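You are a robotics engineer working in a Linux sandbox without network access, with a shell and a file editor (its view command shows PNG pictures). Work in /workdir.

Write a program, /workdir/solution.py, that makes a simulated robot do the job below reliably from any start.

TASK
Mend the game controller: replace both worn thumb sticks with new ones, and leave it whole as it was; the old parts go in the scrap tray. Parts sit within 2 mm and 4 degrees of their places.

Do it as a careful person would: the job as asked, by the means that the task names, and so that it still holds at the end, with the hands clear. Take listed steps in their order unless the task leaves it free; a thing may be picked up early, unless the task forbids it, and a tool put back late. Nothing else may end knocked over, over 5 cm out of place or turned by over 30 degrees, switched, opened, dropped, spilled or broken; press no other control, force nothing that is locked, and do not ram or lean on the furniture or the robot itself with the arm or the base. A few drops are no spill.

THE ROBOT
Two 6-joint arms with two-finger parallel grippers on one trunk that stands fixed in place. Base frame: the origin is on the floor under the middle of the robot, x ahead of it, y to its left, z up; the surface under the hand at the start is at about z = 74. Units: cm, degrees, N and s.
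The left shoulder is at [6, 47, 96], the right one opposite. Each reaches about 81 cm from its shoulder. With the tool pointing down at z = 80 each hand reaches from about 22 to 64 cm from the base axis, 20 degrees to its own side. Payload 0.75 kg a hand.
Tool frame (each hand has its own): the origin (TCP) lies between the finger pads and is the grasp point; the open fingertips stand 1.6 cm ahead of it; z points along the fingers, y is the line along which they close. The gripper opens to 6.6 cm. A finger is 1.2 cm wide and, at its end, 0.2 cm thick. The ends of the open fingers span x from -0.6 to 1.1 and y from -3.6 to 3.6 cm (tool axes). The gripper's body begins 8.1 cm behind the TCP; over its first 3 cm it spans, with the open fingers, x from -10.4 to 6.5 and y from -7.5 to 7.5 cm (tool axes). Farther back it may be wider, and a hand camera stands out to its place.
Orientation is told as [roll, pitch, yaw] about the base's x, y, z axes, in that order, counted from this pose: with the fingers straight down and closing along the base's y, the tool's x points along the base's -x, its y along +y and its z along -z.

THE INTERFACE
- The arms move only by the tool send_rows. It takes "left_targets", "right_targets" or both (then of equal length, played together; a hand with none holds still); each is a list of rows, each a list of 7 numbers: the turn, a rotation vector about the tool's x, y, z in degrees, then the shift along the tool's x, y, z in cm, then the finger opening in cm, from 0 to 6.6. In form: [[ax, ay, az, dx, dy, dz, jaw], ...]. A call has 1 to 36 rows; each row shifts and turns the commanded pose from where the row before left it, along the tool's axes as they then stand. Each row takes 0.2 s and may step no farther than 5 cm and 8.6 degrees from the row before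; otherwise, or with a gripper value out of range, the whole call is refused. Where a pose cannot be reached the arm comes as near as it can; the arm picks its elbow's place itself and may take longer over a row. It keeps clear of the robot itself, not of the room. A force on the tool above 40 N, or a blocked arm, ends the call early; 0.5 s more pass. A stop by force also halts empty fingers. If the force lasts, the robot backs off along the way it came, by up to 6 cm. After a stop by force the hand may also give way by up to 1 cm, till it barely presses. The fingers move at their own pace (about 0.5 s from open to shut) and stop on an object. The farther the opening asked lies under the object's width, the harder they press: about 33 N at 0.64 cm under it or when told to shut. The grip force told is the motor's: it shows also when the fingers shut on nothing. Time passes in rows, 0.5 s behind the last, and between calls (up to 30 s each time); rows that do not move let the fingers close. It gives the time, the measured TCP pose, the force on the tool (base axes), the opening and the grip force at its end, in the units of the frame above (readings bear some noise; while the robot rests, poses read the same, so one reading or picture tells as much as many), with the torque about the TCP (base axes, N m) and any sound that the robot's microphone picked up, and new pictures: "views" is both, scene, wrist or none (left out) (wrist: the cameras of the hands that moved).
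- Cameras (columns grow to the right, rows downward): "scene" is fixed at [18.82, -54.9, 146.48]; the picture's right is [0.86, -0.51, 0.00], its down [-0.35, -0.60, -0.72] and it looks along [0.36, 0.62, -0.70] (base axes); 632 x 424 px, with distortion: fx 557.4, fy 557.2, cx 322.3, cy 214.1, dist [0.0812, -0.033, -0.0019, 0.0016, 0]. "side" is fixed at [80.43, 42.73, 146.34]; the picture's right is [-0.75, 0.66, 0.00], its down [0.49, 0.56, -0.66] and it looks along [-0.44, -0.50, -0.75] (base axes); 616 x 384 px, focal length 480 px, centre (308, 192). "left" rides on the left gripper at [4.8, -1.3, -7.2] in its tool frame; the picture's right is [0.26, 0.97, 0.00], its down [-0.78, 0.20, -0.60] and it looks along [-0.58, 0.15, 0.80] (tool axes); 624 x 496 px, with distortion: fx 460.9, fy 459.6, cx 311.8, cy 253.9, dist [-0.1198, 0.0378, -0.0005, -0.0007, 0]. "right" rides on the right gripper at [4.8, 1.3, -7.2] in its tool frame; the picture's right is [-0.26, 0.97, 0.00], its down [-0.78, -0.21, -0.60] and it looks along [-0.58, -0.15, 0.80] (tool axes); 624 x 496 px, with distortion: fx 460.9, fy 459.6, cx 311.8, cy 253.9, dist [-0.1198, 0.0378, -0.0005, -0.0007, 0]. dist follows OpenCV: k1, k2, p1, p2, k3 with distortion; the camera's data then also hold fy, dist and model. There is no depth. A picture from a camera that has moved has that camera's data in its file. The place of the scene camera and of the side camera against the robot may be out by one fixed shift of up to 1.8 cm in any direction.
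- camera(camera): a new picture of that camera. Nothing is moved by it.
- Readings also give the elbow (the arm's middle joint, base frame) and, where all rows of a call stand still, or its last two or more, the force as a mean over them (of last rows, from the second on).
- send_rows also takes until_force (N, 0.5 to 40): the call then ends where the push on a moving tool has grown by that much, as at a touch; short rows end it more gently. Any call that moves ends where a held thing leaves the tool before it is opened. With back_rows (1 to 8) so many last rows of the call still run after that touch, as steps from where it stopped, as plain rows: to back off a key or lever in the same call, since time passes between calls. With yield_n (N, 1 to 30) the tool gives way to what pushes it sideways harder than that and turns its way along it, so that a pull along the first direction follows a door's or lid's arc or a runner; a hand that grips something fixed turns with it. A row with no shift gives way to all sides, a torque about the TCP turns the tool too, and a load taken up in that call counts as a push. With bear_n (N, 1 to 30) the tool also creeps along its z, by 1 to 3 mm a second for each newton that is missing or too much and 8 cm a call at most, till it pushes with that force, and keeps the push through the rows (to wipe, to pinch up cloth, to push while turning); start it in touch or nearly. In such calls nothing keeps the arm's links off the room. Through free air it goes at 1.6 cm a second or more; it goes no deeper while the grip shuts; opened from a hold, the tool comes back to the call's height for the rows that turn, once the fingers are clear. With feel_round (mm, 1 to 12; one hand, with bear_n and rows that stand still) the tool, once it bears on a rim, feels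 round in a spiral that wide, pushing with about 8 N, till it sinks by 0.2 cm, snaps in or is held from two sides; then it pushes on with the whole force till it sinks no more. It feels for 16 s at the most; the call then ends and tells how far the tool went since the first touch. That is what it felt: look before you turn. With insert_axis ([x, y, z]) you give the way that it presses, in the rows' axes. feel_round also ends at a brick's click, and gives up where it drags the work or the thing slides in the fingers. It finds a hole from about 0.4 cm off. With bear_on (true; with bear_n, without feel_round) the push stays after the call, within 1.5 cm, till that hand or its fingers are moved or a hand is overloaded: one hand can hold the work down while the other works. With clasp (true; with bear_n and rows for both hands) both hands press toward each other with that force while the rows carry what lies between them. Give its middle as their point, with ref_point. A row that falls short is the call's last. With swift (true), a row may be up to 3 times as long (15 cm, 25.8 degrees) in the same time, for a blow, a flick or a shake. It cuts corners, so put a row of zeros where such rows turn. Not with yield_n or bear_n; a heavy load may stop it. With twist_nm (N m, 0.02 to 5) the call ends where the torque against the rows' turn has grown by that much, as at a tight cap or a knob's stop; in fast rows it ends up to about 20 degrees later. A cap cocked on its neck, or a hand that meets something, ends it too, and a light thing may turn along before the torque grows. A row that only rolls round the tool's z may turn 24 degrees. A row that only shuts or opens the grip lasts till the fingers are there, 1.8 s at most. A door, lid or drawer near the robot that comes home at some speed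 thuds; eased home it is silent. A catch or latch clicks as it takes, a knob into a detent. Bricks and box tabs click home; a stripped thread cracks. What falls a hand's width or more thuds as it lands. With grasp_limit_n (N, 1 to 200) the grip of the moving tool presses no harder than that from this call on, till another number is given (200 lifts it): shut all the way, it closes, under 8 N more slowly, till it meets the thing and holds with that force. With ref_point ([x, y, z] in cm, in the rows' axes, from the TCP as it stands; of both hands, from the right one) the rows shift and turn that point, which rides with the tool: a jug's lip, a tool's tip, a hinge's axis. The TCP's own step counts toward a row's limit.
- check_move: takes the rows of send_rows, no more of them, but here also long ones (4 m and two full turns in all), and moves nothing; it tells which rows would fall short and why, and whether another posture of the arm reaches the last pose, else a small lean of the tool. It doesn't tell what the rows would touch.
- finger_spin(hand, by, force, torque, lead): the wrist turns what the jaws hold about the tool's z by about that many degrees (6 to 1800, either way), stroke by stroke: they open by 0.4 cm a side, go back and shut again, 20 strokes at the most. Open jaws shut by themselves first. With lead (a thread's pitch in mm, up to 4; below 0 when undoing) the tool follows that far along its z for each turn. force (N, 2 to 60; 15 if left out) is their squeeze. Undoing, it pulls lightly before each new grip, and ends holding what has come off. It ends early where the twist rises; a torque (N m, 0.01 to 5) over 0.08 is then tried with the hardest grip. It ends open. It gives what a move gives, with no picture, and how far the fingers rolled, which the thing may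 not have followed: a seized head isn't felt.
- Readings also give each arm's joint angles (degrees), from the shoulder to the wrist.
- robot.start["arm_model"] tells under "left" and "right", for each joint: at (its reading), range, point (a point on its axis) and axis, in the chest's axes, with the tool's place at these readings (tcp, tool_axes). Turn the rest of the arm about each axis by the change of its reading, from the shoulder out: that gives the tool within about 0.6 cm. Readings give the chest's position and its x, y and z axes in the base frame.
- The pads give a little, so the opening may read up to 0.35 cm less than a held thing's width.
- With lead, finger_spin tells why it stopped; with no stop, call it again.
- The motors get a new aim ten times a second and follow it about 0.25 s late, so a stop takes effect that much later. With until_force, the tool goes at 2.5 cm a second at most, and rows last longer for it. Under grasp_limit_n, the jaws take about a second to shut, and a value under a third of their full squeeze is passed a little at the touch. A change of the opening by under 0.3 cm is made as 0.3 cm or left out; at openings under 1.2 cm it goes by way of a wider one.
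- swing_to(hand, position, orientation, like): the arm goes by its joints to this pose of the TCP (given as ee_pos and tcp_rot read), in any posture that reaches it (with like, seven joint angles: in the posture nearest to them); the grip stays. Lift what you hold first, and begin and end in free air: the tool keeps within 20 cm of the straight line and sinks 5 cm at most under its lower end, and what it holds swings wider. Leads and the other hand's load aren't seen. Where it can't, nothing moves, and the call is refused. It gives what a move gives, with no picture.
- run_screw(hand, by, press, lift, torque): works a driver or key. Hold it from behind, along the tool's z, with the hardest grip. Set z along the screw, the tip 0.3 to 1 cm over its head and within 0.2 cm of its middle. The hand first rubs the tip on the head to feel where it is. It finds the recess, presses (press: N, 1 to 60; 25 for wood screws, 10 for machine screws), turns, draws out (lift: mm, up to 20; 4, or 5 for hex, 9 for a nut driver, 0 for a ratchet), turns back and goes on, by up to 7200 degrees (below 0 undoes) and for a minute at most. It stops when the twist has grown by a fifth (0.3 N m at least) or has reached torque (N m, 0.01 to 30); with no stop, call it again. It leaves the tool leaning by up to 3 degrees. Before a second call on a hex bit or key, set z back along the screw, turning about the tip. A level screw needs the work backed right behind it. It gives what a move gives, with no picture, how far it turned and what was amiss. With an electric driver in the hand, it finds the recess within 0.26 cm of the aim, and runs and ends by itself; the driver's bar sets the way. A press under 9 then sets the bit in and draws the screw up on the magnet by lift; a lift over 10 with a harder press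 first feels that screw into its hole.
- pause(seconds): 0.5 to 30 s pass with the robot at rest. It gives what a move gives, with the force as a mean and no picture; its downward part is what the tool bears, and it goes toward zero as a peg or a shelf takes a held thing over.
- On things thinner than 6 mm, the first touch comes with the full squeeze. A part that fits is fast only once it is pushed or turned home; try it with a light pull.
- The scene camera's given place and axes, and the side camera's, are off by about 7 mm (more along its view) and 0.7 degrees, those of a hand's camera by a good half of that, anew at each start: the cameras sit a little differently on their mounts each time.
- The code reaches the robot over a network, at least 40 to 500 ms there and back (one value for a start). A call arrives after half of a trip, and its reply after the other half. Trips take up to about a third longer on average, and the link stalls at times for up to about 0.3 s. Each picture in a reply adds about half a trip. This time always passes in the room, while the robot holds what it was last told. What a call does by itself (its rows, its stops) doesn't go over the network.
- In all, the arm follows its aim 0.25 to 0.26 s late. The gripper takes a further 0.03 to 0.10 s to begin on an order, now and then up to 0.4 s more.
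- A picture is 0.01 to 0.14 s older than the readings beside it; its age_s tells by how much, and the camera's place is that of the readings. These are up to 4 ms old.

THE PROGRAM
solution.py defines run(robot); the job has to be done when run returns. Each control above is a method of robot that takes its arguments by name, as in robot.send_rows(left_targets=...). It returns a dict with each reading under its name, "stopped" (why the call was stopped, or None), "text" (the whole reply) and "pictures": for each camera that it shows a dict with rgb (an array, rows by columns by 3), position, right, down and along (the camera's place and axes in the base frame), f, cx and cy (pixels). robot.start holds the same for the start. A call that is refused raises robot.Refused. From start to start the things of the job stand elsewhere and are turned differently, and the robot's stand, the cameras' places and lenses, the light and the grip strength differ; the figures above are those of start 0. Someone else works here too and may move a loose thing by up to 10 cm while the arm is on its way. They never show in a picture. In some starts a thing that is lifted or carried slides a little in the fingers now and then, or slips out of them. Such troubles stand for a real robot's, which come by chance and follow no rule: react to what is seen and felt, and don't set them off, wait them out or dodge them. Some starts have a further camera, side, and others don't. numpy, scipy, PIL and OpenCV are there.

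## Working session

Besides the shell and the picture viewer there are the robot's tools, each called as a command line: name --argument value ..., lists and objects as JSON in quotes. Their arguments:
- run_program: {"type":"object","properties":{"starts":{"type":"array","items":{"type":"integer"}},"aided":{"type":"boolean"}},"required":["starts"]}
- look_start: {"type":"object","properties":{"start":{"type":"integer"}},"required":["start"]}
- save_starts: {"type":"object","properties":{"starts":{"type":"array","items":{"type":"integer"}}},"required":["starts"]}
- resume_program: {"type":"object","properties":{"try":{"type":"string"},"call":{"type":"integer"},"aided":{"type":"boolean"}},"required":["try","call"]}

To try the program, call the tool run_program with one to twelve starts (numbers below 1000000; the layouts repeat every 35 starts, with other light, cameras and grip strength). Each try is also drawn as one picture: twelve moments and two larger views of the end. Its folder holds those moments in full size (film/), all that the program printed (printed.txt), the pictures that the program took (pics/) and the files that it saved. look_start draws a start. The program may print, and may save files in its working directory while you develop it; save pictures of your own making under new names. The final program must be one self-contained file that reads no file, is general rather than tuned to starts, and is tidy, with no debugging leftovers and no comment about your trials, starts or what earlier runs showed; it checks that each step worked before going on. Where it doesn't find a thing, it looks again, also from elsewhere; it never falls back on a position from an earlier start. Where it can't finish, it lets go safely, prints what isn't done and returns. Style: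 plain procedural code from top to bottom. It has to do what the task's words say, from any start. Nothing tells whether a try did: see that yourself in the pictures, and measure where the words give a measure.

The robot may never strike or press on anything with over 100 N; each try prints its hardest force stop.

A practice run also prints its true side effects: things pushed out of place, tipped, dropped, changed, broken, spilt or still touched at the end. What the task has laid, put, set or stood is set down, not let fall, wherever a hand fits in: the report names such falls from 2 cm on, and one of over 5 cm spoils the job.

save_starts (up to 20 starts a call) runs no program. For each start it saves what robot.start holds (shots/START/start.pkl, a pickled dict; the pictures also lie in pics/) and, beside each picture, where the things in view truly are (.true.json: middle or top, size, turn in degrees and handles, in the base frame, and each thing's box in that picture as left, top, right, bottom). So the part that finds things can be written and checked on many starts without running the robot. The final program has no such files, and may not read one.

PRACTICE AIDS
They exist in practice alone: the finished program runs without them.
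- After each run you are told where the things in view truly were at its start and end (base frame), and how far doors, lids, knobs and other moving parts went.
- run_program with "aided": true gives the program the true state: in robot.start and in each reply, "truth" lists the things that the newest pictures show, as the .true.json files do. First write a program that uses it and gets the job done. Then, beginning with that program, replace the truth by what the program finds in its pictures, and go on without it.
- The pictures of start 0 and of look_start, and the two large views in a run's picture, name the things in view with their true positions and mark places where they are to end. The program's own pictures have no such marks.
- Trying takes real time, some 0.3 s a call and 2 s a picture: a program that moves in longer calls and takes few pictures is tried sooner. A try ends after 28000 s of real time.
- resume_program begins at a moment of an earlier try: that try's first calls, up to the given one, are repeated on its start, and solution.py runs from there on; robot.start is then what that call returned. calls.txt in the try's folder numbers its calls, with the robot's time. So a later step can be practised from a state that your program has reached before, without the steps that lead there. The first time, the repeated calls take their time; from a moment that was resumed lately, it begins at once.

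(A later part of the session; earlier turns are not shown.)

```bash
cd /workdir && cat src/e_look.py src/f_plan.py
```

```text
# ---------------------------------------------------------------- looking

CELL = 0.25
GRID = np.stack(np.meshgrid(np.arange(14, 84, CELL), np.arange(-44, 52, CELL), TABLE, indexing="ij"), -1)[:, :, 0]


def take_picture(hand):
    reply = S["robot"].camera(camera=hand)
    listen(reply)
    S["truth"] = reply  #DEV
    if "heard" in reply["text"]: say("HEARD AT PICTURE", reply["text"])  #DEV
    return dict(reply["pictures"][hand], hand=hand, read=read(hand), jaw=opening(hand))


def eye_of(picture):
    return where(picture["hand"], picture["read"]) @ S[picture["hand"]]["eye"]


def fingers_in(picture):
    return [(inv(S[picture["hand"]]["eye"]), B) for B in finger_boxes(picture["jaw"])]


def find_fingers(picture):
    """Measure where a hand's camera truly sits, from the fingers in its picture."""
    T, edges = inv(camera_pose(picture)) @ picture["read"], finger_edges(picture["jaw"])
    grid = np.arange(-1.2, 1.21, 0.15)
    poses = [T @ frame(p=(x, y, z)) for x in grid for y in grid for z in grid]
    T = poses[edge_scores(picture, poses, edges[::3], 3.5).argmax()]
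    T, good, count = fit(picture, T, edges, radii=(10, 6, 3, 3), spread=(0.17, 0.17, 0.17, 1, 1, 1))
    say("FINGERS", good, count, inv(T)[:3, 3])  #DEV
    return inv(T), good / max(count, 1)


def patch_of(picture, T):
    """The picture's log brightness on a square of 2 cm round the origin of T."""
    x, y = np.mgrid[-1:1:60j, -1:1:60j]
    points = carry(inv(eye_of(picture)) @ T, np.stack([x, y, 0 * x], -1))
    return sample(log_image(picture), project(picture, points)).mean(2)


def match(picture, kind, guess, reach, twist, others, spread):
    """Fit a part within reach and twist of the guess. Gives a score up to 1, the points that fit, and the pose."""
    to_eye = inv(eye_of(picture))
    T, edges, own = to_eye @ guess, EDGES[kind], KNOB if kind in STICK_COLOURS else ()
    if own and toppled(guess):
        edges, own, spread = silhouette(inv(T)[:3, 3], *STICK_COLOURS[kind]), (), (3, 3, 3, 3, 3, 1)
    solids = fingers_in(picture) + [(to_eye @ G, B) for other, G in others for B in SOLID[other]]
    seen = edges[showing(picture, T, edges, [*solids * (reach < 5), *((T, B) for B in own)])]
    if reach and len(seen) >= 30:
        grid = np.linspace(-reach, reach, 2 * int(reach / 0.2) + 1)
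        places = np.stack(np.meshgrid(grid, grid, 0), -1).reshape(-1, 3) + guess[:3, 3]
        for other, G in others:
            places = places[(norm(places[:, :2] - G[:2, 3], axis=1) > 2.2) | (other != kind_of(kind))]
        poses = np.repeat([[frame(turn([0, 0, a]) @ guess[:3, :3]) for a in np.arange(-twist, twist + 1, 4)]], len(places), 0)
        poses[:, :, :3, 3] = places[:, None]
        poses = to_eye @ poses.reshape(-1, 4, 4)
        T = poses[edge_scores(picture, poses, seen[::len(seen) // 80 + 1], 3).argmax()]
    fits = [fit(picture, T, edges, solids, own, spread=spread)]
    while kind in LARGE and len(fits) < 3 and fits[-1][1] < 0.8 * fits[-1][2]:
        fits.append(fit(picture, fits[-1][0], edges, solids, own, (16, 12, 8, 5, 3), spread))
    T, good, count = max(fits, key=lambda f: f[1] / max(f[2], 50))
    shown(picture, kind, edges, T, solids, own, fits, reach)  #DEV
    T = eye_of(picture) @ T
    wrong_side = tilt_of(T) > 140 and patch_of(picture, T).std() > 0.1
    return 0 if wrong_side else good / max(count, 50), good, T


def best_match(picture, kind, guesses, *search):
    kinds = ("worn", "worn on board") if kind == "worn" and "plate" not in S["fitted"] else (kind,)
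    return max((match(picture, kind, guess, *search) for kind in kinds for guess in guesses), key=lambda m: m[0])


def locate(picture, kind, guess, reach=0.0, twist=0, turns=(0,), others=(), askew=0):
    """Find a part near the guess, or one of its turns. others are the (kind, pose) that may hide it, askew is how
    far from level it may be. The controller and the tray, lying level, also show the hand's true tilt."""
    lean = askew or (4 if kind in LARGE else 0.5)
    spread = (0.1, 0.1, 2, 1, 1, 0.03) if "caps" in kind else (lean, lean, 8, 3, 3, 1)
    score, good, T = best_match(picture, kind, [guess @ pose(yaw=a) for a in turns], reach, twist, others, spread)
    if score < 0.55:
        return None
    if kind in ("controller", "board", "tray") and not askew and good > 140 and tilt_of(T) < 8:
        arm, before = S[picture["hand"]], inv(eye_of(picture)) @ T
        arm["tilt"] = turn(-lean_of(T) * min(1, 22 / norm(before[:3, 3]))) @ arm["tilt"]
        T = eye_of(picture) @ before
    return T


def fallen_parts(picture, kind, x, y, yaw, others):
    """A list of the part that has fallen near x, y, however it has come to lie. It is empty if none is there."""
    if kind in STICK_COLOURS:
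        attitudes = [pose(z=z, yaw=a) for z in (0, 2) for a in range(0, 90, 15)]
        attitudes += [pose(z=2, yaw=a, pitch=25) @ pose(yaw=b) for a in range(0, 360, 60) for b in (0, 30, 60)]
        attitudes += [pose(z=1.8, yaw=a, pitch=100) for a in range(0, 360, 15)]
        attitudes += [pose(z=z, yaw=a, pitch=180) for z in (2.4, 3.8) for a in range(40, 130, 15)]
    else:
        lies = ((0, 0, 0), (2.5, 0, 0), (1.5, 14, 0), (1.5, -14, 0), (1, 0, 24), (1, 0, -24))
        attitudes = [pose(0, 0, z, yaw + a, pitch, roll) for z, pitch, roll in lies for a in range(-48, 49, 8)]
    score, _, T = best_match(picture, kind, pose(x, y, TABLE) @ attitudes, 7, 0, others, (15, 15, 15, 3, 3, 1))
    say("   FALLEN", kind, "%.2f" % score, show(T)); truth(kind[:3], "face", r=S["truth"]); keep(picture, kind, x, y, yaw, others)  #DEV
    return [T] if score > 0.7 and T[0, 3] < S["far"][cells(T[None, :3, 3])[1]] else []


def look(picture, kind, guess, reach=0.4, twist=0, **options):
    """Find a part near the guess, searching wider if need be. Gives None if it is not there."""
    T = locate(picture, kind, guess, reach, twist, **options)
    for dz in (0, 0.7, -0.7):
        if T is None:
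            T = locate(picture, kind, raised(guess, dz), reach + 1.4, twist + 8, **options)
    return T


def laid_flat(picture, z):
    """The picture on the grid at height z: its log colour against the mat's, where it shows the mat,
    and where the blue mat beside it. The mat is the warmest wide patch that this camera has seen."""
    uv = project(picture, carry(inv(eye_of(picture)), GRID + (0, 0, z)))
    colour, visible = sample(log_image(picture), uv), inside(picture, uv)
    red, blue = colour[..., 0] - colour[..., 1], colour[..., 2] - colour[..., 1]
    plain, arm = visible & (abs(red + blue) < 0.15) & (colour[..., 1] > 4.5), S[picture["hand"]]
    counts, warmths = np.histogram((red - blue)[plain], np.arange(0, 0.62, 0.02))
    peaks = (counts > 600) & (counts >= np.roll(counts, 1)) & (counts >= np.roll(counts, -1))
    arm["warmth"] = np.max(warmths[:-1][peaks] + 0.01, initial=arm.get("warmth", 0.12))
    brown = plain & (abs(red - blue - arm["warmth"]) < 0.08)
    if brown.sum() < 200:
        return 0 * colour, brown, brown
    colour = (colour - np.median(colour[brown], axis=0)) * visible[..., None]
    lit = colour[..., 1] > -0.55
    return colour, brown & lit & (np.ptp(colour, axis=2) < 0.07), lit & (colour[..., 2] - colour[..., 0] > 0.7)


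def sightings(picture, kind):
    """All parts of a kind that the picture shows lying on the table."""
    weights, z, least, most, turns = PATCH[kind]
    colour, mat, blue_mat = laid_flat(picture, z)
    ground, tried, found = mat | blue_mat, [], []
    for threshold in np.arange(0.1, 0.6, 0.06):
        mask = (colour @ weights > threshold).astype(np.uint8)
        for contour in cv2.findContours(mask, cv2.RETR_LIST, cv2.CHAIN_APPROX_SIMPLE)[0]:
            middle, sides, angle = cv2.minAreaRect(contour[:, :, ::-1].copy())
            size = np.sort(sides) * CELL
            guess = pose(*GRID[0, 0, :2] + np.array(middle) * CELL, TABLE, angle + 90 * (sides[0] < sides[1]))
            if np.any(size < least) or np.any(size > most) or any(apart(guess, T) < 1 for T in tried):
                continue
            tried.append(guess)
            ring = carry(guess, outline(0, 0, 0, *size[::-1] + 3, 1, BRIGHTER)[:, :3])
            if ground[cells(ring)].mean() > 0.3:
                T = locate(picture, kind, guess, 0.8, 44 if 90 in turns else 4, turns)
                if T is not None and all(apart(T, other) > 2 for other in found):
                    found.append(T)
    return found


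def cells(points):
    return tuple(np.clip(np.round((points[:, :2] - GRID[0, 0, :2]) / CELL), 0, np.array(GRID.shape[:2]) - 1).astype(int).T)


# ---------------------------------------------------------------- planning
# S["lying"] holds the poses of the things on the table, S["fitted"] the names of the parts in
# the controller, S["mat"] where the table has been seen free. An ease of zero is good; at -2
# the hand touches something or the arm is at a limit.

STAND = [(np.eye(4), box(-20, 19, -80, 80, 0, 86)), (np.eye(4), box(-20, 17.5, -80, 80, 0, 89))]
REST = {"left": pose(34, 35, TABLE + 25, 80, 20), "right": pose(34, -35, TABLE + 25, -80, 20)}


def solids_of(name, T):
    parts = S["fitted"] if name == "controller" else ()
    return [(T, B) for B in SOLID[kind_of(name)]] + [solid for part in parts for solid in solids_of(part, T @ SEAT[part])]


def points_of(name, T):
    return carry(T, box_points(SOLID[kind_of(name)], 1.2))


def solids(*without):
    return [solid for name, T in S["lying"].items() if name not in without for solid in solids_of(name, T)]


def in_tray(name):
    return abs((inv(S["lying"]["tray"]) @ S["lying"][name])[:2, 3]).max() < 5.5


def holder(W):
    return [(W @ HOLD, B) for B in hand_boxes(3.0)]


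def depth(mask):
    """How far each cell lies inside the mask, small holes aside."""
    mask = cv2.morphologyEx(mask.astype(np.uint8), cv2.MORPH_CLOSE, np.ones((7, 7)))
    return cv2.distanceTransform(np.pad(mask, 1), cv2.DIST_L2, 5)[1:-1, 1:-1] * CELL


def map_table(mat, blue_mat):
    """Keep how far each cell lies inside the mat, and how far ahead the table is free."""
    for name, T in S["lying"].items():
        points = carry(inv(T), GRID)[..., :2]
        for B in SOLID[kind_of(name)]:
            mat = mat | np.all((points > B[0, :2] - 2) & (points < B[1, :2] + 2), axis=2)
    S["mat"] = depth(mat)
    far = np.max(GRID[..., 0] * (depth(mat | blue_mat) > 1.5), axis=0, initial=50)
    S["far"] = cv2.erode(far[None], np.ones((1, 17)))[0]


def ease(hand, G, jaw, obstacles, margin=2.5):
    """The least of a hand pose's margins: to the arm's limits, to the robot's stand and the obstacles, and
    to whatever stands leaning back beyond the free table."""
    span, angles, _ = posture(hand, frame(S[hand]["tilt"].T @ G[:3, :3], G[:3, 3]))
    least = min(60.6 - span, (-9 - angles[1]) / 2.5, (120 - abs(angles[3])) / 8, (angles[4] - 2) / 8, (126 - angles[4]) / 5,
                (175 - abs(angles[5])) / 8) - margin
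    if least < -2:
        return least
    points = carry(G, hand_points(jaw))
    ahead = np.min(S["far"][cells(points)[1]] + 0.5 * (points[:, 2] - TABLE) - points[:, 0])
    room = clearance(points, STAND + obstacles) - 0.5
    return min(least, ahead, room, 4 * room)


def choose(options, score, enough=0):
    """An early option that scores well, else the first that scores enough, else the best. Gives its score too."""
    best = None, -99
    for n, option in enumerate(options):
        value = score(option)
        if value > best[1] + 0.1:
            best = option, value
        if best[1] >= enough + max(0, 0.5 - n / 200):
            break
    return best


def free_spots(name, near, yaws, obstacles, hands=("left",)):
    """Poses within the hands' reach where a part has mat and room around it, the nearest first."""
    points = points_of(name, pose())
    places = GRID[::6, ::6, :2][S["mat"][::6, ::6] > 3]
    for hand in hands:
        places = places[norm(places - SHOULDER[hand][:2], axis=1) < 64]
    for x, y in places[np.argsort(norm(places - near[:2, 3], axis=1))]:
        for yaw in yaws:
            T = pose(x, y, near[2, 3], yaw)
            placed = carry(T, points)
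            if S["mat"][cells(placed)].min() > 2 and clearance(placed, obstacles) > 2.5:
                yield T


def fitting_grip(name, twist=0):
    return pose(0, 0, GRIP[kind_of(name)][0], 180 + twist, 20)


def carrying_grips(name):
    """The ways to grip a lying part. A toppled stick is taken by its base, the hand leaning toward its cap."""
    T, z = S["lying"][name], GRIP[kind_of(name)][0]
    if toppled(T):
        return [pose(z=0.25, pitch=lean - tilt_of(T)) @ pose(z=-0.35, yaw=yaw) for lean in (35, 10, -15) for yaw in (0, 180)]
    if name in WORN + NEW:
        return [pose(0, 0, z + (pitch - 20) / 100, yaw, pitch) for pitch in (20, 35) for yaw in range(0, 360, 30)]
    return [pose(0, 0, z, yaw, pitch) for pitch in (20, 35, 0, -20) for yaw in (180, 0)]


def carrying_ease(hand, name, grip, A, B, obstacles):
    """The ease of taking a part from A to B in one grip."""
    _, jaw, width = GRIP[kind_of(name)]
    least = (41 - max(tilt_of(A @ grip), tilt_of(B @ grip))) / 3
    if least > -2:
        least = min(least, ease(hand, A @ grip, jaw, obstacles), ease(hand, B @ grip, min(jaw, width + 1.5), obstacles))
    if least < -2:
        return least - 3
    start = raised(A @ grip, 5)
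    way = between(hand, start, raised(B @ grip, 5), 3)
    return min(least, 27 - len(way), *(ease(hand, G, jaw, obstacles) for G in [start, *way[::-2]]))


def plan_shift(name, spots):
    """A hand, a grip and one of the spots to carry a lying part to, and their ease."""
    T, around = S["lying"][name], solids(name)
    obstacles = {"left": around + (holder(S["lying"]["controller"]) if S["holding"] else []), "right": around}
    takes = [(hand, grip) for hand in HANDS for grip in carrying_grips(name)]
    values = np.array([ease(hand, T @ grip, GRIP[kind_of(name)][1], obstacles[hand]) for hand, grip in takes])
    takes = [take for take, value in zip(takes, values) if value >= min(0, values.max() - 0.5)]
    return choose(((hand, grip, spot) for spot in spots for hand, grip in takes),
                  lambda o: carrying_ease(o[0], name, o[1], T, o[2], obstacles[o[0]]), min(0, values.max() - 0.5))


def plan_fitting(name, T, W, twists=(0, -15, 15, -30)):
    """A grip on a part at T and the seat to press it into, and their ease. A stick fits either way round."""
    turns = [(twist, flip) for twist in twists for flip in (0, 180)] if name in NEW else [(0, 0)]
    options = [(fitting_grip(name, twist + flip), SEAT[name] @ pose(yaw=flip)) for twist, flip in turns]
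    obstacles = solids(name, "controller") + holder(W)
    return choose(options, lambda o: carrying_ease("left", name, o[0], T, W @ o[1], obstacles))


def work_ease(W):
    """The ease of holding the controller at W and working on it."""
    obstacles = solids("controller", *NEW)
    return min(ease("right", W @ HOLD, 5.5, obstacles, 3), (20 - abs(wrap(yaw_of(W) + 100))) / 10,
               *(ease("left", W @ SEAT[name] @ fitting_grip(name), 6.6, obstacles, 4.5) for name in WORN))


def plan_work():
    """Where the controller is to lie for the work."""
    W = S["lying"]["controller"]
    spots = free_spots("controller", W, (-102, -110, -92), solids("controller", *NEW))
    return W if work_ease(W) >= -0.5 else choose(spots, work_ease)[0]
```

```bash
cd /workdir && cat src/g_act.py
```

```text
# ---------------------------------------------------------------- finding things

SWEEP = {"left": [(44, 30), (44, 18), (44, 6), (44, -8), (61, -2), (63, 14), (63, 30), (32, 24), (32, 6)],
         "right": [(40, -8), (55, -8), (50, -22)]}


def viewpoint(hand, x, y):
    """A pose high over the table from which the hand's camera sees the place x, y beside the fingers."""
    side = 1 if hand == "left" else -1
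    aim = np.array([x, y + 6 * side]) - SHOULDER[hand][:2]
    place = aim * min(1, 53 / norm(aim))
    return frame(turn(lean_to(np.r_[place - aim, 60])) @ pose(yaw=80 * side, pitch=32)[:3, :3],
                 (*(SHOULDER[hand][:2] + place), TABLE + 28))


def view_from_above(hand, x, y):
    use(hand)
    travel(hand, viewpoint(hand, x, y), 6.6)
    return take_picture(hand)


def search(name):
    """Find a thing on the table: where it was last, then all over the mat."""
    kind, last = kind_of(name), S["lying"].get(name)
    views = [(hand, *place) for hand in (HANDS[::-1] if kind == "tray" else HANDS) for place in SWEEP[hand]]
    if last is not None:
        views.sort(key=lambda view: norm(last[:2, 3] - view[1:]) + 20 * (view[0] == "right" and S["holding"]))
        views.insert(0, (views[0][0], *last[:2, 3]))
    taken = [T for other, T in S["lying"].items() if other != name and kind_of(other) == kind]
    taken += [S["lying"]["controller"] @ SEAT[other] for other in S["fitted"] if kind_of(other) == kind]
    opened = name == "controller" and "plate" not in S["fitted"]
    for hand, x, y in views:
        picture = view_from_above(hand, x, y)
        if name in S["fallen"] or opened:
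            found = fallen_parts(picture, "board" if opened else kind, x, y, yaw_of(last), [(kind, T) for T in taken])
        else:
            found = [T for T in sightings(picture, kind) if all(apart(T, other) > 3 for other in taken)]
        if found:
            T = found[0] if last is None else min(found, key=lambda T: apart(T, last))
            flipped = kind == "retainer" and twisted(T, last) > 90
            S["lying"][name] = (T if name in S["fallen"] else level(T, TABLE)) @ pose(yaw=180 * flipped)
            S["missed"].discard(name)
            return
    raise Trouble(f"the {name} was not found")


def survey():
    """Find the tray, the controller and the new sticks, and map the free mat."""
    right, left = ([view_from_above(hand, *place) for place in SWEEP[hand][:7]] for hand in HANDS[::-1])
    for name, pictures in (("controller", right), ("tray", right), ("controller", left)):
        found = [(apart(T, eye_of(picture)), T) for picture in pictures for T in sightings(picture, name)]
        if found:
            S["lying"][name] = level(min(found, key=lambda f: f[0])[1], TABLE)
    sticks = []
    for seen in sorted((sightings(picture, "new") for picture in left), key=len, reverse=True):
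        sticks += [T for T in seen if all(apart(T, other) > 4.5 for other in sticks)]
    S["lying"].update(zip(NEW, (level(T, TABLE) for T in sticks)))
    for name in ("controller", "tray", *NEW):
        if name not in S["lying"]:
            search(name)
    S["home"] = S["lying"]["controller"]
    map_table(*np.any([laid_flat(picture, 0)[1:] for picture in right + left], axis=0))
    dump(right + left)  #DEV


def see(picture, name, guess, reach=0.4, twist=0, hiding=(), turns=(0,)):
    """Where a part is, be it on the table or in the controller. Gives None if it is not near the guess."""
    kind, others = kind_of(name), list(hiding)
    if name == "controller" or name in S["fitted"]:
        W = guess @ inv(SEAT[name])
        others += [(kind_of(other), W @ SEAT[other]) for other in S["fitted"] - {"plate", kind}]
        if kind != "retainer" and "plate" not in S["fitted"]:
            W = look(picture, "board", W, reach, twist, others=others)
            return None if W is None else W @ SEAT[name]
    return look(picture, kind, guess, reach, twist, others=others, turns=turns, askew=8 * (name in S["fallen"]))


def find(hand, name, guess, reach=0.4, twist=0, otherwise="missed"):
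    """Look at a part that must be near the guess, and keep its place."""
    T = see(take_picture(hand), name, guess, reach, twist, turns=(0, 90) if name in NEW and not toppled(guess) else (0,))
    if T is None:
        S[otherwise].add("controller" if name in S["fitted"] else name)
        raise Trouble(f"the {name} is not where it was")
    if name in S["fitted"]:
        S["lying"]["controller"] = T @ inv(SEAT[name])
    else:
        S["lying"][name] = T
    return T


# ---------------------------------------------------------------- handling things

def overhead(hand, G):
    """The upright pose high above G and nearer the shoulder, with the wrist turned as it is at G."""
    reach = G[:2, 3] - SHOULDER[hand][:2]
    T = pose(*SHOULDER[hand][:2] + reach * min(1, 43 / norm(reach)), TABLE + 24, yaw_of(G))
    return T @ pose(yaw=posture(hand, T)[1][5] - posture(hand, G)[1][5])


def travel(hand, G, jaw):
    """Take the empty hand to G: straight across if there is room, else by way of the open air."""
    A, B = (raised(T, max(0, TABLE + 6.5 - T[2, 3])) for T in (where(hand), G))
    obstacles = solids() + (holder(S["lying"]["controller"]) if S["holding"] and hand == "left" else [])
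    routes = [A, B], [A, overhead(hand, A), overhead(hand, B), B]
    direct, round_about = (min(ease(hand, T, jaw, obstacles, 0.7) for ends in zip(route, route[1:])
                               for T in between(hand, *ends, 3)) for route in routes)
    S[hand]["jaw"] = jaw
    if "stopped" in move(hand, *routes[int(direct < min(0, round_about - 0.2))], G, step=3.5):
        raise Trouble(f"the {hand} hand was stopped on its way")


def use(hand):
    """Clear the way for one hand."""
    other = HANDS[hand == "left"]
    if hand == "right" and S["holding"]:
        let_go()
    if not (other == "right" and S["holding"]) and apart(where(other), REST[other]) > 3:
        travel(other, REST[other], 6.6)


def hold():
    """The right hand grips a handle and presses the controller onto the table."""
    if S["holding"]:
        if push("right") < 10:
            shove("right", 18 - push("right"))
        return
    arrange()
    use("right")
    W = S["lying"]["controller"]
    travel("right", W @ pose(0.3, -2, 8) @ HOLD, 5.5)
    W = find("right", "controller", W, 2.5, 8)
    for back in (4, 1.5):
        move("right", W @ HOLD @ pose(z=back), step=1.5)
        W = find("right", "controller", W, 0.8)
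    for _ in range(2):
        move("right", W @ HOLD, step=0.5)
    S["holding"] = True
    set_jaw("right", 0)
    if abs(opening("right") - 3.0) > 0.4:
        raise Trouble("the handle was not gripped")
    shove("right", 18)
    inspect(2.5)


def let_go():
    S["holding"] = False
    shove("right", 1 - push("right"))
    set_jaw("right", 5.5)
    move("right", where("right") @ pose(z=3), raised(where("right") @ pose(z=3), 4), step=1)


def inspect(reach=0.4):
    """Look at the controller from where the work on it is done."""
    W = S["lying"]["controller"]
    travel("left", W @ pose(0, 0, 6.5, 180, 20), S["left"]["jaw"])
    return find("left", "controller", W, reach, 8 if reach > 1 else 0)


def come_to(hand, G, tolerance):
    """Come down to G, and again till the hand is close enough to it."""
    for _ in range(4):
        approach(hand, G, -0.8)
        miss = gap(where(hand), G)[3:]
        if max(norm(miss[:2]), abs(miss[2])) < tolerance or miss[2] < -1:
            break
    if norm(miss) > 3 * tolerance:
        raise Trouble(f"the {hand} hand does not get to its part")


def grasp(hand, name, grip):
    """Close on a part, and measure how it sits in the hand."""
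    _, jaw, width = GRIP[kind_of(name)]
    guess = S["lying"]["controller"] @ SEAT[name] if name in S["fitted"] else S["lying"][name]
    travel(hand, raised(guess @ grip, 5), jaw)
    T = find(hand, name, guess, 1.6, 4)
    if norm(gap(guess, T)[:3]) > 45:
        raise Trouble(f"the {name} is turned otherwise than it seemed")
    come_to(hand, raised(T @ grip, 2.2), 0.4)
    T = find(hand, name, T)
    come_to(hand, T @ grip, 0.17)
    set_jaw(hand, 0)
    say("   GRASPED", name, opening(hand), show(inv(T) @ where(hand)))  #DEV
    if not (2.2 < opening(hand) < 2.8 if toppled(T) else abs(opening(hand) - width) < 0.2):
        raise Trouble(f"the {name} was not gripped")
    seen = see(take_picture(hand), name, T)
    S[hand].update(load=name, width=opening(hand), held=inv(where(hand)) @ (T if seen is None else seen))


def load_of(hand):
    """The pose of the part in the hand."""
    return where(hand) @ S[hand]["held"]


def placing(hand, T):
    """The hand's pose that brings its part to T."""
    return T @ inv(S[hand]["held"])


def check_load(hand):
    """Make sure that the part is still between the fingers."""
    name = S[hand]["load"]
    if abs(opening(hand) - S[hand]["width"]) > 0.35:
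        S[hand]["load"] = None
        if name not in S["fitted"]:
            S["lying"][name] = level(load_of(hand), TABLE)
            S["fallen"].add(name)
        raise Trouble(f"the {name} slipped out of the fingers")


def look_at_load(hand):
    """Measure again how the part sits in the fingers. Gives the picture."""
    picture = take_picture(hand)
    check_load(hand)
    T = look(picture, kind_of(S[hand]["load"]), load_of(hand), 0, askew=4)
    if T is not None:
        S[hand]["held"] = inv(where(hand)) @ T
    return picture


def lowest(name, T):
    return points_of(name, T)[:, 2].min()


def floor_under(name):
    """The table's height, as the hand that took the part has seen it."""
    return min(lowest(name, S["lying"][name]), S["lying"]["controller"][2, 3] + 1)


def carry_over(hand, target):
    """Take the held part over the target, all the way no higher than the things under it need."""
    name, held, obstacles = S[hand]["load"], S[hand]["held"], []
    floor = floor_under(name)
    for other in S["lying"].keys() - {name}:
        doubt = 0 if other == "controller" and S["holding"] else 1.3
        obstacles += [(T, B + box(-doubt, doubt, -doubt, doubt, 0, 0)) for T, B in solids_of(other, level(S["lying"][other], floor))]
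    way, needed = [where(hand), *between(hand, where(hand), placing(hand, target), 1.5)], []
    for G in way:
        points = points_of(name, G @ held)
        lifts = floor - points[:, 2].min() + np.linspace(1.5, 4.8, 12)
        needed.append(G[2, 3] + next((dz for dz in lifts if clearance(points + (0, 0, dz), obstacles) > 0.95), lifts[-1]))
    needed[0], needed[-1] = max(needed[0], way[0][2, 3]), max(needed[-1], way[-1][2, 3])
    way = [raised(G, max(z - max(abs(k - n) - 1, 0) for n, z in enumerate(needed)) - G[2, 3]) for k, G in enumerate(way)]
    say("   CARRY", name, np.array([lowest(name, G @ held) - floor for G in way]).round(1))  #DEV
    for path, step in ((way[:1], 0.8), (way[1:], 2)):
        heard = move(hand, *path, step=step, flowing=True)
        check_load(hand)
        if "stopped" in heard:
            raise Trouble(f"the {hand} hand was stopped while it carried the {name}")


def lower(hand):
    """Go down till the held part bears, then take the weight off it."""
    for _ in range(14):
        z = where(hand)[2, 3]
        slide(hand, -0.5)
        short = where(hand)[2, 3] - z + 0.5
        if short > 0.3:
            slide(hand, short)
            return


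def release(hand, least=3.2):
    """Open the fingers and lift them straight off. The short first lift shows where the hand drifts to."""
    G = where(hand)
    S[hand]["load"] = None
    set_jaw(hand, float(np.clip(opening(hand) + 1.5, least, 6.6)))
    move(hand, raised(G, 0.8), step=0.4)
    move(hand, raised(G, 1.2), raised(G, 4.5), step=0.8)


def set_down(hand, spot):
    """Carry the held part to the spot, put it down, let go, and see that it lies there."""
    name = S[hand]["load"]
    carry_over(hand, spot)
    look_at_load(hand)
    move(hand, placing(hand, raised(spot, 1.5)), placing(hand, raised(spot, 1.0)), step=0.5)
    check_load(hand)
    lower(hand)
    S["lying"][name] = level(load_of(hand), load_of(hand)[2, 3])
    release(hand)
    if name not in S["fallen"]:
        find(hand, name, S["lying"][name], otherwise="fallen")


def shift(name, plan, value):
    """Carry a lying part as planned."""
    if value < -2:
        raise Trouble(f"there is no way to move the {name}")
    hand, grip, spot = plan
    say("SHIFT", name, hand, show(grip), show(S["lying"][name]), "->", show(spot), value)  #DEV
    use(hand)
    grasp(hand, name, grip)
    set_down(hand, raised(spot, floor_under(name) - lowest(name, spot)))


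def plan_in_stages(name, spots, yaws):
    """Plan to carry a stick to one of the spots. If it lies badly for that, first carry it to the middle
    of the mat, where both hands can get at it."""
    plan = plan_shift(name, spots())
    if plan[1] < -1:
        middle = free_spots(name, pose(40, 0, TABLE), yaws, solids(name), HANDS)
        shift(name, *plan_shift(name, (T for T in middle if apart(T, S["lying"][name]) > 3)))
        plan = plan_shift(name, spots())
    return plan


def lay_ready(name, W, kept):
    """See that a part is out of the way and lies so that the left hand can fit it."""
    T = S["lying"][name]
    if clearance(points_of(name, T), kept) > 1.5 and plan_fitting(name, T, W)[1] > (-0.5 if name in NEW else -1.2):
        return
    yaws = yaw_of(W) + np.array([0, 180, -30, 150, 90, -90])

    def spots():
        free = free_spots(name, S["lying"][name], yaws[:4], solids(name) + kept)
        return (T for T in free if plan_fitting(name, T, W, [0])[1] >= 0.3)
    shift(name, *plan_in_stages(name, spots, yaws))


def arrange():
    """Lay the new sticks ready, and the controller where both hands can get at it."""
    start, W = S["lying"]["controller"], plan_work()
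    if W is None:
        raise Trouble("there is no room to work on the controller")
    say("WORK", show(start), "->", show(W), work_ease(W))  #DEV
    way = [moved(start, t * gap(start, W)) for t in np.linspace(0, 1, 5)]
    for name in NEW:
        if name not in S["fitted"]:
            lay_ready(name, W, holder(W) + [solid for T in way for solid in solids_of("controller", T)])
    if W is not start:
        shift("controller", *plan_shift("controller", [W]))


def plan_relaying(name):
    """Plan to lay a fallen part on the free mat. A toppled stick is turned 70 degrees toward standing,
    which from its side is enough; if that cannot be reached, it is first laid where it can."""
    T, W = S["lying"][name], S["lying"]["controller"]
    obstacles = solids(name) + holder(W)
    if not toppled(T):
        return plan_shift(name, free_spots(name, level(T, W[2, 3]), yaw_of(T) + np.array([0, -30, 30, -90, 90]), obstacles))
    for tilt, near, yaws in ((tilt_of(T) - 70, level(T, W[2, 3] + 0.7), range(0, 360, 30)),
                             (tilt_of(T), pose(40, 10, T[2, 3]), (80, 110, 50))):
        plan = plan_shift(name, (spot @ pose(pitch=tilt) for spot in free_spots(name, near, yaws, obstacles)))
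        if plan[1] > -1:
            break
    return plan


def retrieve(name):
    """Find a part that has fallen, and see that it lies upright with room round it, or in its place."""
    if S["holding"]:
        let_go()
    for _ in range(6):
        search(name)
        T, W = S["lying"][name], S["lying"]["controller"]
        if name in GATE and apart(T, W @ SEAT[name]) < 2:
            use("left")
            travel("left", W @ pose(0, 0, 7.5, 180, 20), 6.6)
            if find("left", name, T, 1.6, 4)[2, 3] < (W @ SEAT[name])[2, 3] + 0.8:
                S["fitted"].add(name)
                del S["lying"][name]
                break
        elif name in WORN and in_tray(name):
            break
        elif tilt_of(T) < 12 and clearance(points_of(name, T), solids(name)) > 0.5:
            S["lying"][name] = level(T, TABLE)
            break
        shift(name, *plan_relaying(name))
    else:
        raise Trouble(f"the {name} does not come to lie upright")
    S["fallen"].remove(name)
```

```bash
cd /workdir && cat src/h_job.py src/z_dev.py; grep -n -B1 -A3 "26[01][0-9]\.[0-9]" runs/037_start129/calls.txt | cut -c1-200 | head -30; ls runs | tail -20
```

```text
# ---------------------------------------------------------------- taking the controller apart

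def pop():
    """Pull a gripped part harder, a little at a time, till its catches let go."""
    start = where("left")
    heard = move("left", raised(start, 0.2), step=0.1, touching=True)
    for _ in range(16):
        check_load("left")
        if "pop" in heard or where("left")[2, 3] - start[2, 3] > 1.2:
            say("   POP", _, gap(start, where("left"))[3:], heard)  #DEV
            return
        heard = slide("left", 0.25)
    raise Trouble(f"the {S['left']['load']} does not come loose")


def stir(radius):
    """Circle the fingertips ever wider by turning the hand about its wrist."""
    aim = S["left"]["aim"]
    wrist = carry(aim, (0.36, 0, 21.55))
    turns = [turn(np.degrees((0.1 + radius * t) / 21.55) * np.array([np.cos(20 * t), np.sin(20 * t), 0])) for t in np.linspace(0, 1, 32)]
    send("left", [frame(R, wrist - R @ wrist) @ aim for R in turns] + [aim] * 2)


def caps_stayed(before, after, W, lift):
    """Whether both caps look as they did in their seats, rather than lifted with the part."""
    for name in WORN:
        cap = W @ SEAT[name] @ pose(z=2.39)
        pattern = patch_of(before, cap)[12:-12, 12:-12]
        seated, lifted = (cv2.matchTemplate(patch_of(after, raised(cap, dz)), pattern, cv2.TM_CCOEFF_NORMED).max() for dz in (0, lift))
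        say("   CAP", name, seated, lifted)  #DEV
        if lifted > seated:
            return False
    return True


def thread_up(name):
    """Lift the loosened plate or retainer past the caps, which only just fit its openings."""
    gate, room = GATE[name]
    W = S["lying"]["controller"]
    move("left", placing("left", raised(W @ SEAT[name], 0.5)), step=0.3, touching=True)
    for attempt in range(20):
        before = look_at_load("left")
        seen = look(before, "caps on " + name, W, 0.2)
        W = W if seen is None else seen
        off = inv(W @ SEAT[name]) @ load_of("left")
        say("   UP", attempt, show(off), seen is None)  #DEV
        if attempt and max(abs(off[0, 3]), abs(off[1, 3]) + 2.3 * abs(off[1, 0])) < room * (1 + attempt / 5):
            slide("left", gate + 0.5 - off[2, 3])
            for radius in (0.2, 0.3):
                say("   TRY", show(inv(W @ SEAT[name]) @ load_of("left")))  #DEV
                if (inv(W @ SEAT[name]) @ load_of("left"))[2, 3] < gate + 0.2:
                    stir(radius)
            lift = (inv(W @ SEAT[name]) @ load_of("left"))[2, 3] - gate
            if lift > 0.2:
                slide("left", 0.9 - lift)
                after = take_picture("left")
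                lift = (inv(W @ SEAT[name]) @ load_of("left"))[2, 3] - gate
                say("   PASS", lift); truth("worn", "game")  #DEV
                if lift > 0.5 and caps_stayed(before, after, W, lift):
                    slide("left", 3.0 - gate - lift)
                    return
        approach("left", placing("left", raised(W @ SEAT[name], gate - 0.22)), gate / 2)
    raise Trouble(f"the {name} does not pass the caps")


def take_off(name):
    """Pull a part off the controller and lay it on the mat."""
    if name not in S["fitted"]:
        return
    hold()
    W, grip = S["lying"]["controller"], fitting_grip(name)
    obstacles = solids("controller") + holder(W)
    near = level(S["lying"]["tray"], W[2, 3]) if name in WORN else W @ pose(-18, 0)
    spots = free_spots(name, near, yaw_of(W) + np.array([0, -30, 15, -60, -85]), solids() + holder(W))
    spot, value = choose(spots, lambda T: carrying_ease("left", name, grip, W @ SEAT[name], T, obstacles))
    say("PARK", name, show(spot), value)  #DEV
    if value < -2:
        raise Trouble(f"there is no room for the {name}")
    grasp("left", name, grip)
    if S.get("loosened") != name:
        pop()
    S["loosened"] = name
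    if name in GATE:
        thread_up(name)
    S["fitted"].remove(name)
    S["caught"] = int(np.clip(S["caught"], 0, len(S["fitted"])))
    S["lying"][name] = spot
    look_at_load("left")
    set_down("left", spot)


# ---------------------------------------------------------------- putting it together

# The height of a fitted part's top, and the opening with which the fingertips press on it.
TOP = {"new": (2.39, 0), "retainer": (0.8, 3.0), "plate": (1.1, 4.4)}


def press_home(caught):
    """Push harder till so many parts have caught, then ease off. Gives whether they have."""
    for _ in range(9):
        if S["caught"] < caught and push("left") < 32:
            shove("left", 4)
            say("   PUSH", S["reply"]["left_contact_force"], S["caught"])  #DEV
    shove("left", 2 - push("left"))
    return S["caught"] >= caught


def make_fast():
    """If a fitted part was heard to come loose again, press on one after the other till it has caught."""
    for name in (*NEW, "plate" if "plate" in S["fitted"] else "retainer"):
        if name in S["fitted"] and S["caught"] < len(S["fitted"]):
            hold()
            top, jaw = TOP[kind_of(name)]
            S["left"]["jaw"] = 4.4
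            G = inspect() @ SEAT[name] @ pose(0.45 * (name in NEW), 0, top + 0.2, 180, 20)
            say("AGAIN", name)  #DEV
            travel("left", raised(G, 2), jaw)
            come_to("left", raised(G, 0.4), 0.25)
            lower("left")
            press_home(len(S["fitted"]))
            take_picture("left"); truth("face", "retain", "new", "game")  #DEV
            move("left", raised(G, 3), step=0.8)
    if S["caught"] < len(S["fitted"]):
        print("A part was heard to come loose, and no snap was heard when all were pressed again.")
    S["caught"] = len(S["fitted"])


def press_in(name, seat):
    """Line the held part up over its seat, feel it in and press till it snaps."""
    W = S["lying"]["controller"]
    hover = {"plate": 1.9, "retainer": 2.1, "new": 0.45}[kind_of(name)]
    for attempt in range(7):
        picture = look_at_load("left")
        seen = None if name == "plate" else see(picture, "controller", W, hiding=[(kind_of(name), load_of("left"))])
        W = W if seen is None else seen
        off = inv(W @ seat) @ load_of("left")
        say("   OFF", show(off))  #DEV
        if attempt and abs(off[:2, 3]).max() < 0.06:
            break
        approach("left", placing("left", raised(W @ seat, hover)), -0.8)
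    S["lying"]["controller"] = W
    caught = S["caught"] + 1
    slide("left", -off[2, 3] - 0.3)
    say("   DOWN", show(inv(W @ seat) @ load_of("left")))  #DEV
    for _ in range(3):
        if S["caught"] >= caught:
            break
        feel(10, 3)
        look_at_load("left")
        off = inv(W @ seat) @ load_of("left")
        say("   FELT", show(off), S["caught"]); truth("face", "retain", "new", "game")  #DEV
        if off[2, 3] < 0.5:
            break
    return press_home(caught)


def put_on(name):
    """Fetch a part from the mat and snap it into the controller."""
    if name in S["fitted"]:
        return make_fast()
    W = S["lying"]["controller"]
    lay_ready(name, W, holder(W))
    hold()
    W = S["lying"]["controller"]
    (grip, seat), value = plan_fitting(name, S["lying"][name], W)
    say("FIT", name, show(grip), value)  #DEV
    grasp("left", name, grip)
    carry_over("left", W @ seat)
    for _ in range(2):
        snapped = press_in(name, seat)
        threaded = name in GATE and (inv(S["lying"]["controller"] @ seat) @ load_of("left"))[2, 3] < 0.7
        if snapped or threaded:
            break
    else:
        raise Trouble(f"the {name} does not snap in")
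    S["fitted"].add(name)
    del S["lying"][name]
    release("left", 4.8)
    say("   HOME", show(inv(W @ seat) @ where("left")))  #DEV
    inspect()
    truth("face", "retain", "new", "game")  #DEV
    make_fast()


# ---------------------------------------------------------------- the job

def begin(robot):
    """Set up the state, and measure each hand's camera against its fingers."""
    S.update(robot=robot, left={}, right={}, lying={}, fitted={"plate", "retainer", *WORN}, holding=False,
             missed=set(), fallen=set(), caught=4, far=np.full(GRID.shape[1], 50.0))
    note(robot.start)
    for hand in HANDS:
        arm = S[hand]
        arm.update(aim=read(hand), jaw=6.6, load=None, tilt=np.eye(3), side=np.zeros(6), sag=np.zeros(6), miss=np.zeros(6), play=PLAY)
    for hand in HANDS:
        S[hand]["eye"], quality = find_fingers(take_picture(hand))
        for place in SWEEP[hand][:3]:
            if quality < 0.7:
                S[hand]["eye"], quality = find_fingers(view_from_above(hand, *place))


def tray_spots():
    tray = S["lying"]["tray"]
    for x, y in ((2.2, 2.2), (-2.2, -2.2), (2.2, -2.2), (-2.2, 2.2)):
        if all(apart(tray @ pose(x, y), S["lying"][name]) > 4 for name in WORN):
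            yield from (level(tray @ pose(x, y, 0, yaw), tray[2, 3] + 0.4) for yaw in range(0, 360, 45))


def tray_view(picture, spot):
    """Where to hold a stick, turned as at its spot, for the hand's camera to see most of the tray."""
    hand, tray = picture["hand"], S["lying"]["tray"]

    def worth(T):
        G = placing(hand, T)
        seen = showing(picture, inv(G @ S[hand]["eye"]) @ tray, EDGES["tray"], fingers_in(picture))
        return min(seen.sum(), 120) - 2 * apart(T, spot) + 50 * min(0, ease(hand, G, 2.0, solids(S[hand]["load"])))
    return max((frame(spot[:3, :3], carry(tray, (x, y, 4.6))) for x in range(-8, 9, 2) for y in range(-8, 9, 2)), key=worth)


def scrap(name):
    """Set a worn stick down in the tray, handing it on across the mat if need be."""
    if in_tray(name):
        return
    if S["holding"]:
        let_go()
    plan, value = plan_in_stages(name, tray_spots, range(0, 360, 90))
    if value < -2:
        raise Trouble(f"there is no way to get the {name} into the tray")
    hand, grip, spot = plan
    say("SCRAP", name, hand, show(grip), show(spot), value)  #DEV
    use(hand)
    grasp(hand, name, grip)
    tray = S["lying"]["tray"]
    carry_over(hand, tray_view(look_at_load(hand), spot))
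    say("   VIEW", show(inv(tray) @ where(hand)), showing(dict(look_at_load(hand)), inv(where(hand) @ S[hand]["eye"]) @ tray, EDGES["tray"], fingers_in(dict(hand=hand, jaw=1.69))).sum())  #DEV
    seen = find(hand, "tray", tray, 2.5, 4)
    set_down(hand, level(seen @ inv(tray) @ spot, seen[2, 3] + 0.4))


def put_back():
    """Lay the controller where it was found."""
    make_fast()
    if S["holding"]:
        let_go()
    W, home = S["lying"]["controller"], S["home"]
    free = clearance(points_of("controller", home), solids("controller")) > 0.5
    if free and (apart(W, home) > 2.5 or twisted(W, home) > 15):
        shift("controller", *plan_shift("controller", [home]))
    if S["caught"] < len(S["fitted"]):
        raise Trouble("a part of the controller came loose")


def recover():
    """After a mishap: set down what a hand still holds, let go, and look for what was missed."""
    for hand in HANDS:
        name = S[hand]["load"]
        if name in S["fitted"]:
            lower(hand)
            release(hand)
        elif name:
            set_down(hand, S["lying"][name])
        elif (hand == "left" or not S["holding"]) and where(hand)[2, 3] < TABLE + 8:
            release(hand)
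    for name in S["missed"] - S["fallen"]:
        search(name)
    for name in list(S["fallen"]):
        retrieve(name)


STEPS = [("find the parts", survey),
         *((f"take the {name} off", take_off, name) for name in ("plate", "retainer", *WORN)),
         *((f"put the {name} on", put_on, name) for name in (*NEW, "retainer", "plate")),
         *((f"put the {name} in the tray", scrap, name) for name in WORN), ("put the controller back", put_back)]


import pickle
np.set_printoptions(suppress=True, precision=2, linewidth=200)
LOG = open("log.txt", "a")
N = [0, 0]
def say(*a):
    print(*a, file=LOG, flush=True)
def show(T):
    return 'None' if T is None else '(%.2f %.2f %.2f | %.1f %.1f yaw %.1f)' % (*T[:3, 3], *lean_of(T)[:2], yaw_of(T))
def trace(hand, r):
    extra = [l[:140] for l in r['text'].split('\n') if not l.startswith(('left_', 'right_', 'chest', 'time_s', 'left joints', 'right joints'))]
    g = gap(read(hand), S[hand]['aim'])
    say('  t=%.1f' % r['time_s'], hand[0], show(where(hand)), 'F', r[hand + '_contact_force'], 'jaw', r[hand + '_gripper_width'], 'lag', g[3:], *extra)
    S.setdefault('log', []).append(dict(h=hand, aim=S[hand]['aim'], r={k: v for k, v in r.items() if k != 'pictures'}))
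def report(hand, G, heard):
    say('      miss', gap(G, where(hand))[3:], 'sag', S[hand]['sag'])
def keep(pic, *a):
    if S.get('offline'): return
    N[1] += 1
    pickle.dump(({k: v for k, v in pic.items() if k != 'log'}, eye_of(pic), a, set(S['fitted']), S['truth'].get('truth')), open('fallen%02d.pkl' % N[1], 'wb'))
def shown(pic, kind, E, T, solids, own, fits, reach):
    if reach == 7 and not S.get('verbose'): return
    N[0] += 1; W = eye_of(pic) @ T
    say('  see#%d' % N[0], pic['hand'][0], kind, *['%d/%d' % f[1:] for f in fits], show(W), 'hand in it', show(inv(W) @ where(pic['hand'], pic['read'])))
    if S.get('quiet'): return
    im = pic['rgb'][:, :, ::-1].copy(); E = E[showing(pic, T, E, [*solids, *((T, B) for B in own)])]
    if len(E):
        q, n, ok = nearest_edges(pic, T, E, 3); uv = project(pic, carry(T, E[:, :3])); ok &= norm(q - uv, axis=1) < 1.2
        for (u, v), g in zip(uv, ok): cv2.circle(im, (int(u * 8), int(v * 8)), 8, (0, 255, 0) if g else (0, 0, 255), -1, cv2.LINE_AA, 3)
    cv2.imwrite('see%03d_%s.jpg' % (N[0], kind), im)
def truth(*names, r=None):
    for t in (r or S.get('truth', {})).get('truth', []):
        if any(n in t['name'] for n in names): say('   TRUTH', t['name'], t.get('centre'), t['yaw'], t.get('tilt'), t.get('foot_top_z'))
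def true_poses(name, r=None):
    return [pose(*t['centre'][:2], t['foot_top_z'][0], t['yaw']) for t in (r or S['robot'].start)['truth'] if name in t['name'] and 'centre' in t]
def save(name, **k):
    say('SAVED', name, 't', S['reply']['time_s'])
    S['reply'] = {a: b for a, b in S['reply'].items() if a != 'pictures'}
    pickle.dump(({a: b for a, b in S.items() if a not in ('robot', 'truth')}, k), open(name + '.pkl', 'wb'))
def restore(robot, blob):
    import base64
    s, k = pickle.loads(base64.b64decode(blob)); S.update(s); S.update(robot=robot); return k
def count(robot): pass
def dump(pictures):
    for n, T in S['lying'].items(): say('LYING', n, show(T))
    pickle.dump([{k: v for k, v in p.items() if k != 'log'} for p in pictures], open('survey.pkl', 'wb'))
class Proxy:
    def __init__(s, robot): s.r = robot; s.open = None; s.start = robot.start; s.Refused = robot.Refused
    def __getattr__(s, k): return getattr(s.r, k)
    def send_rows(s, **k):
        if s.open:
            rows = k.get('left_targets') or k.get('right_targets')
            for row in rows[-3:]: row[6] = s.open
            s.open = None
        return s.r.send_rows(**k)
_send, _carry_over = send, carry_over
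def send(hand, aims, **o):
    """emulated drop: the jaws are opened for the last rows of a shortened move"""
    k = S.get('drop_in')
    if k is not None and S[hand]['load']:
        S['drop_in'] = k - len(aims) + 1
        if S['drop_in'] < 0:
            S['drop_in'] = None; S['robot'].open = min(6.6, opening(hand) + 1.6)
            say('EMULATED DROP', S[hand]['load'], 'row', k, 'of', len(aims))
            _send(hand, (aims + aims[-1:] * 3)[:k + 3]); _send(hand, [raised(S[hand]['aim'], 3)] * 2); S[hand]['lost'] = True
            return ' stopped'
    return _send(hand, aims, **o)
def carry_over(hand, target):
    name = S[hand]['load']; key = (S.get('step'), name)
    fresh = key not in S.setdefault('dropped', []); S['dropped'].append(key)
    if fresh and DROPS(*key):
        S['drop_in'] = int(RNG.uniform(2, 5 + max(apart(load_of(hand), target) / 2, twisted(load_of(hand), target) / 6)))
    _carry_over(hand, target); S['drop_in'] = None
DROPS = lambda step, name: False
RNG = np.random.default_rng()
939-939 2578.6 s camera
940:940 2611.3 s send_rows
941:941 2617.7 s send_rows
942:942 2617.9 s camera
943:943 2619.8 s send_rows
944-944 2620.0 s camera
945-945 2621.4 s send_rows
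946-946 2621.5 s camera
032_start117
032_start118
032_start154
033_start108
033_start111
033_start153
033_start189
034_start189
035_start113
035_start120
035_start121
035_start122
035_start123
035_start124
036_start121
036_start124
037_start125
037_start127
037_start128
037_start129
```

resume_program --try "037_start129" --call 939 --aided true

```text
start 129: the program ran to its end; ended at 2830 s after 136 calls; force stops 0; side effects: gc body is still touched; picture: runs/038_start129/film.png
truly, at the start (base frame, cm): game controller middle [38.7, 10.4, 75.1], turned -127.0 degrees; new thumb stick middle [50.8, 0.0, 75.3], turned -79.0 degrees; new thumb stick middle [51.9, 27.4, 75.3], turned -31.0 degrees; stick retainer middle [40.3, 9.2, 75.7], turned -127.0 degrees; controller faceplate middle [40.6, 9.0, 76.1], turned -127.0 degrees; worn thumb stick middle [41.7, 11.0, 76.6], turned -127.0 degrees; worn thumb stick middle [39.0, 7.3, 76.6], turned -127.0 degrees; scrap top [38.7, -10.4, 74.4], turned 154.0 degrees; phone back shell middle [46.0, 41.0, 75.5], turned -90.0 degrees; flat battery middle [36.8, 41.0, 75.4], turned -90.0 degrees; large parts rest middle [36.8, 41.0, 74.9], turned -90.0 degrees; scrap tray middle [38.7, -10.4, 75.4], turned 154.0 degrees; phone frame middle [27.6, 41.0, 75.4], turned -90.0 degrees; controller leaflet middle [68.4, -5.7, 87.3], turned -78.0 degrees; phone leaflet middle [64.7, 61.5, 87.3], turned -90.0 degrees
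truly, at the end (base frame, cm): game controller middle [38.7, 10.9, 75.1], turned -108.0 degrees; new thumb stick middle [51.0, 10.4, 75.3], turned 177.0 degrees; new thumb stick middle [51.9, 27.4, 75.3], turned -31.0 degrees; stick retainer middle [36.5, 23.8, 74.4], turned 166.0 degrees; controller faceplate middle [50.3, 20.6, 74.6], turned 170.0 degrees; worn thumb stick middle [42.1, 11.6, 76.8], turned -107.0 degrees; worn thumb stick middle [49.8, 3.9, 75.1], turned -103.0 degrees; scrap top [38.7, -10.4, 74.4], turned 154.0 degrees; scrap tray middle [38.7, -10.4, 75.4], turned 154.0 degrees; phone back shell middle [46.0, 41.0, 75.5], turned -90.0 degrees; flat battery middle [36.8, 41.0, 75.4], turned -90.0 degrees; large parts rest middle [36.8, 41.0, 74.9], turned -90.0 degrees; controller leaflet middle [68.4, -5.7, 87.3], turned -78.0 degrees; phone frame middle [27.6, 41.0, 75.4], turned -90.0 degrees
```

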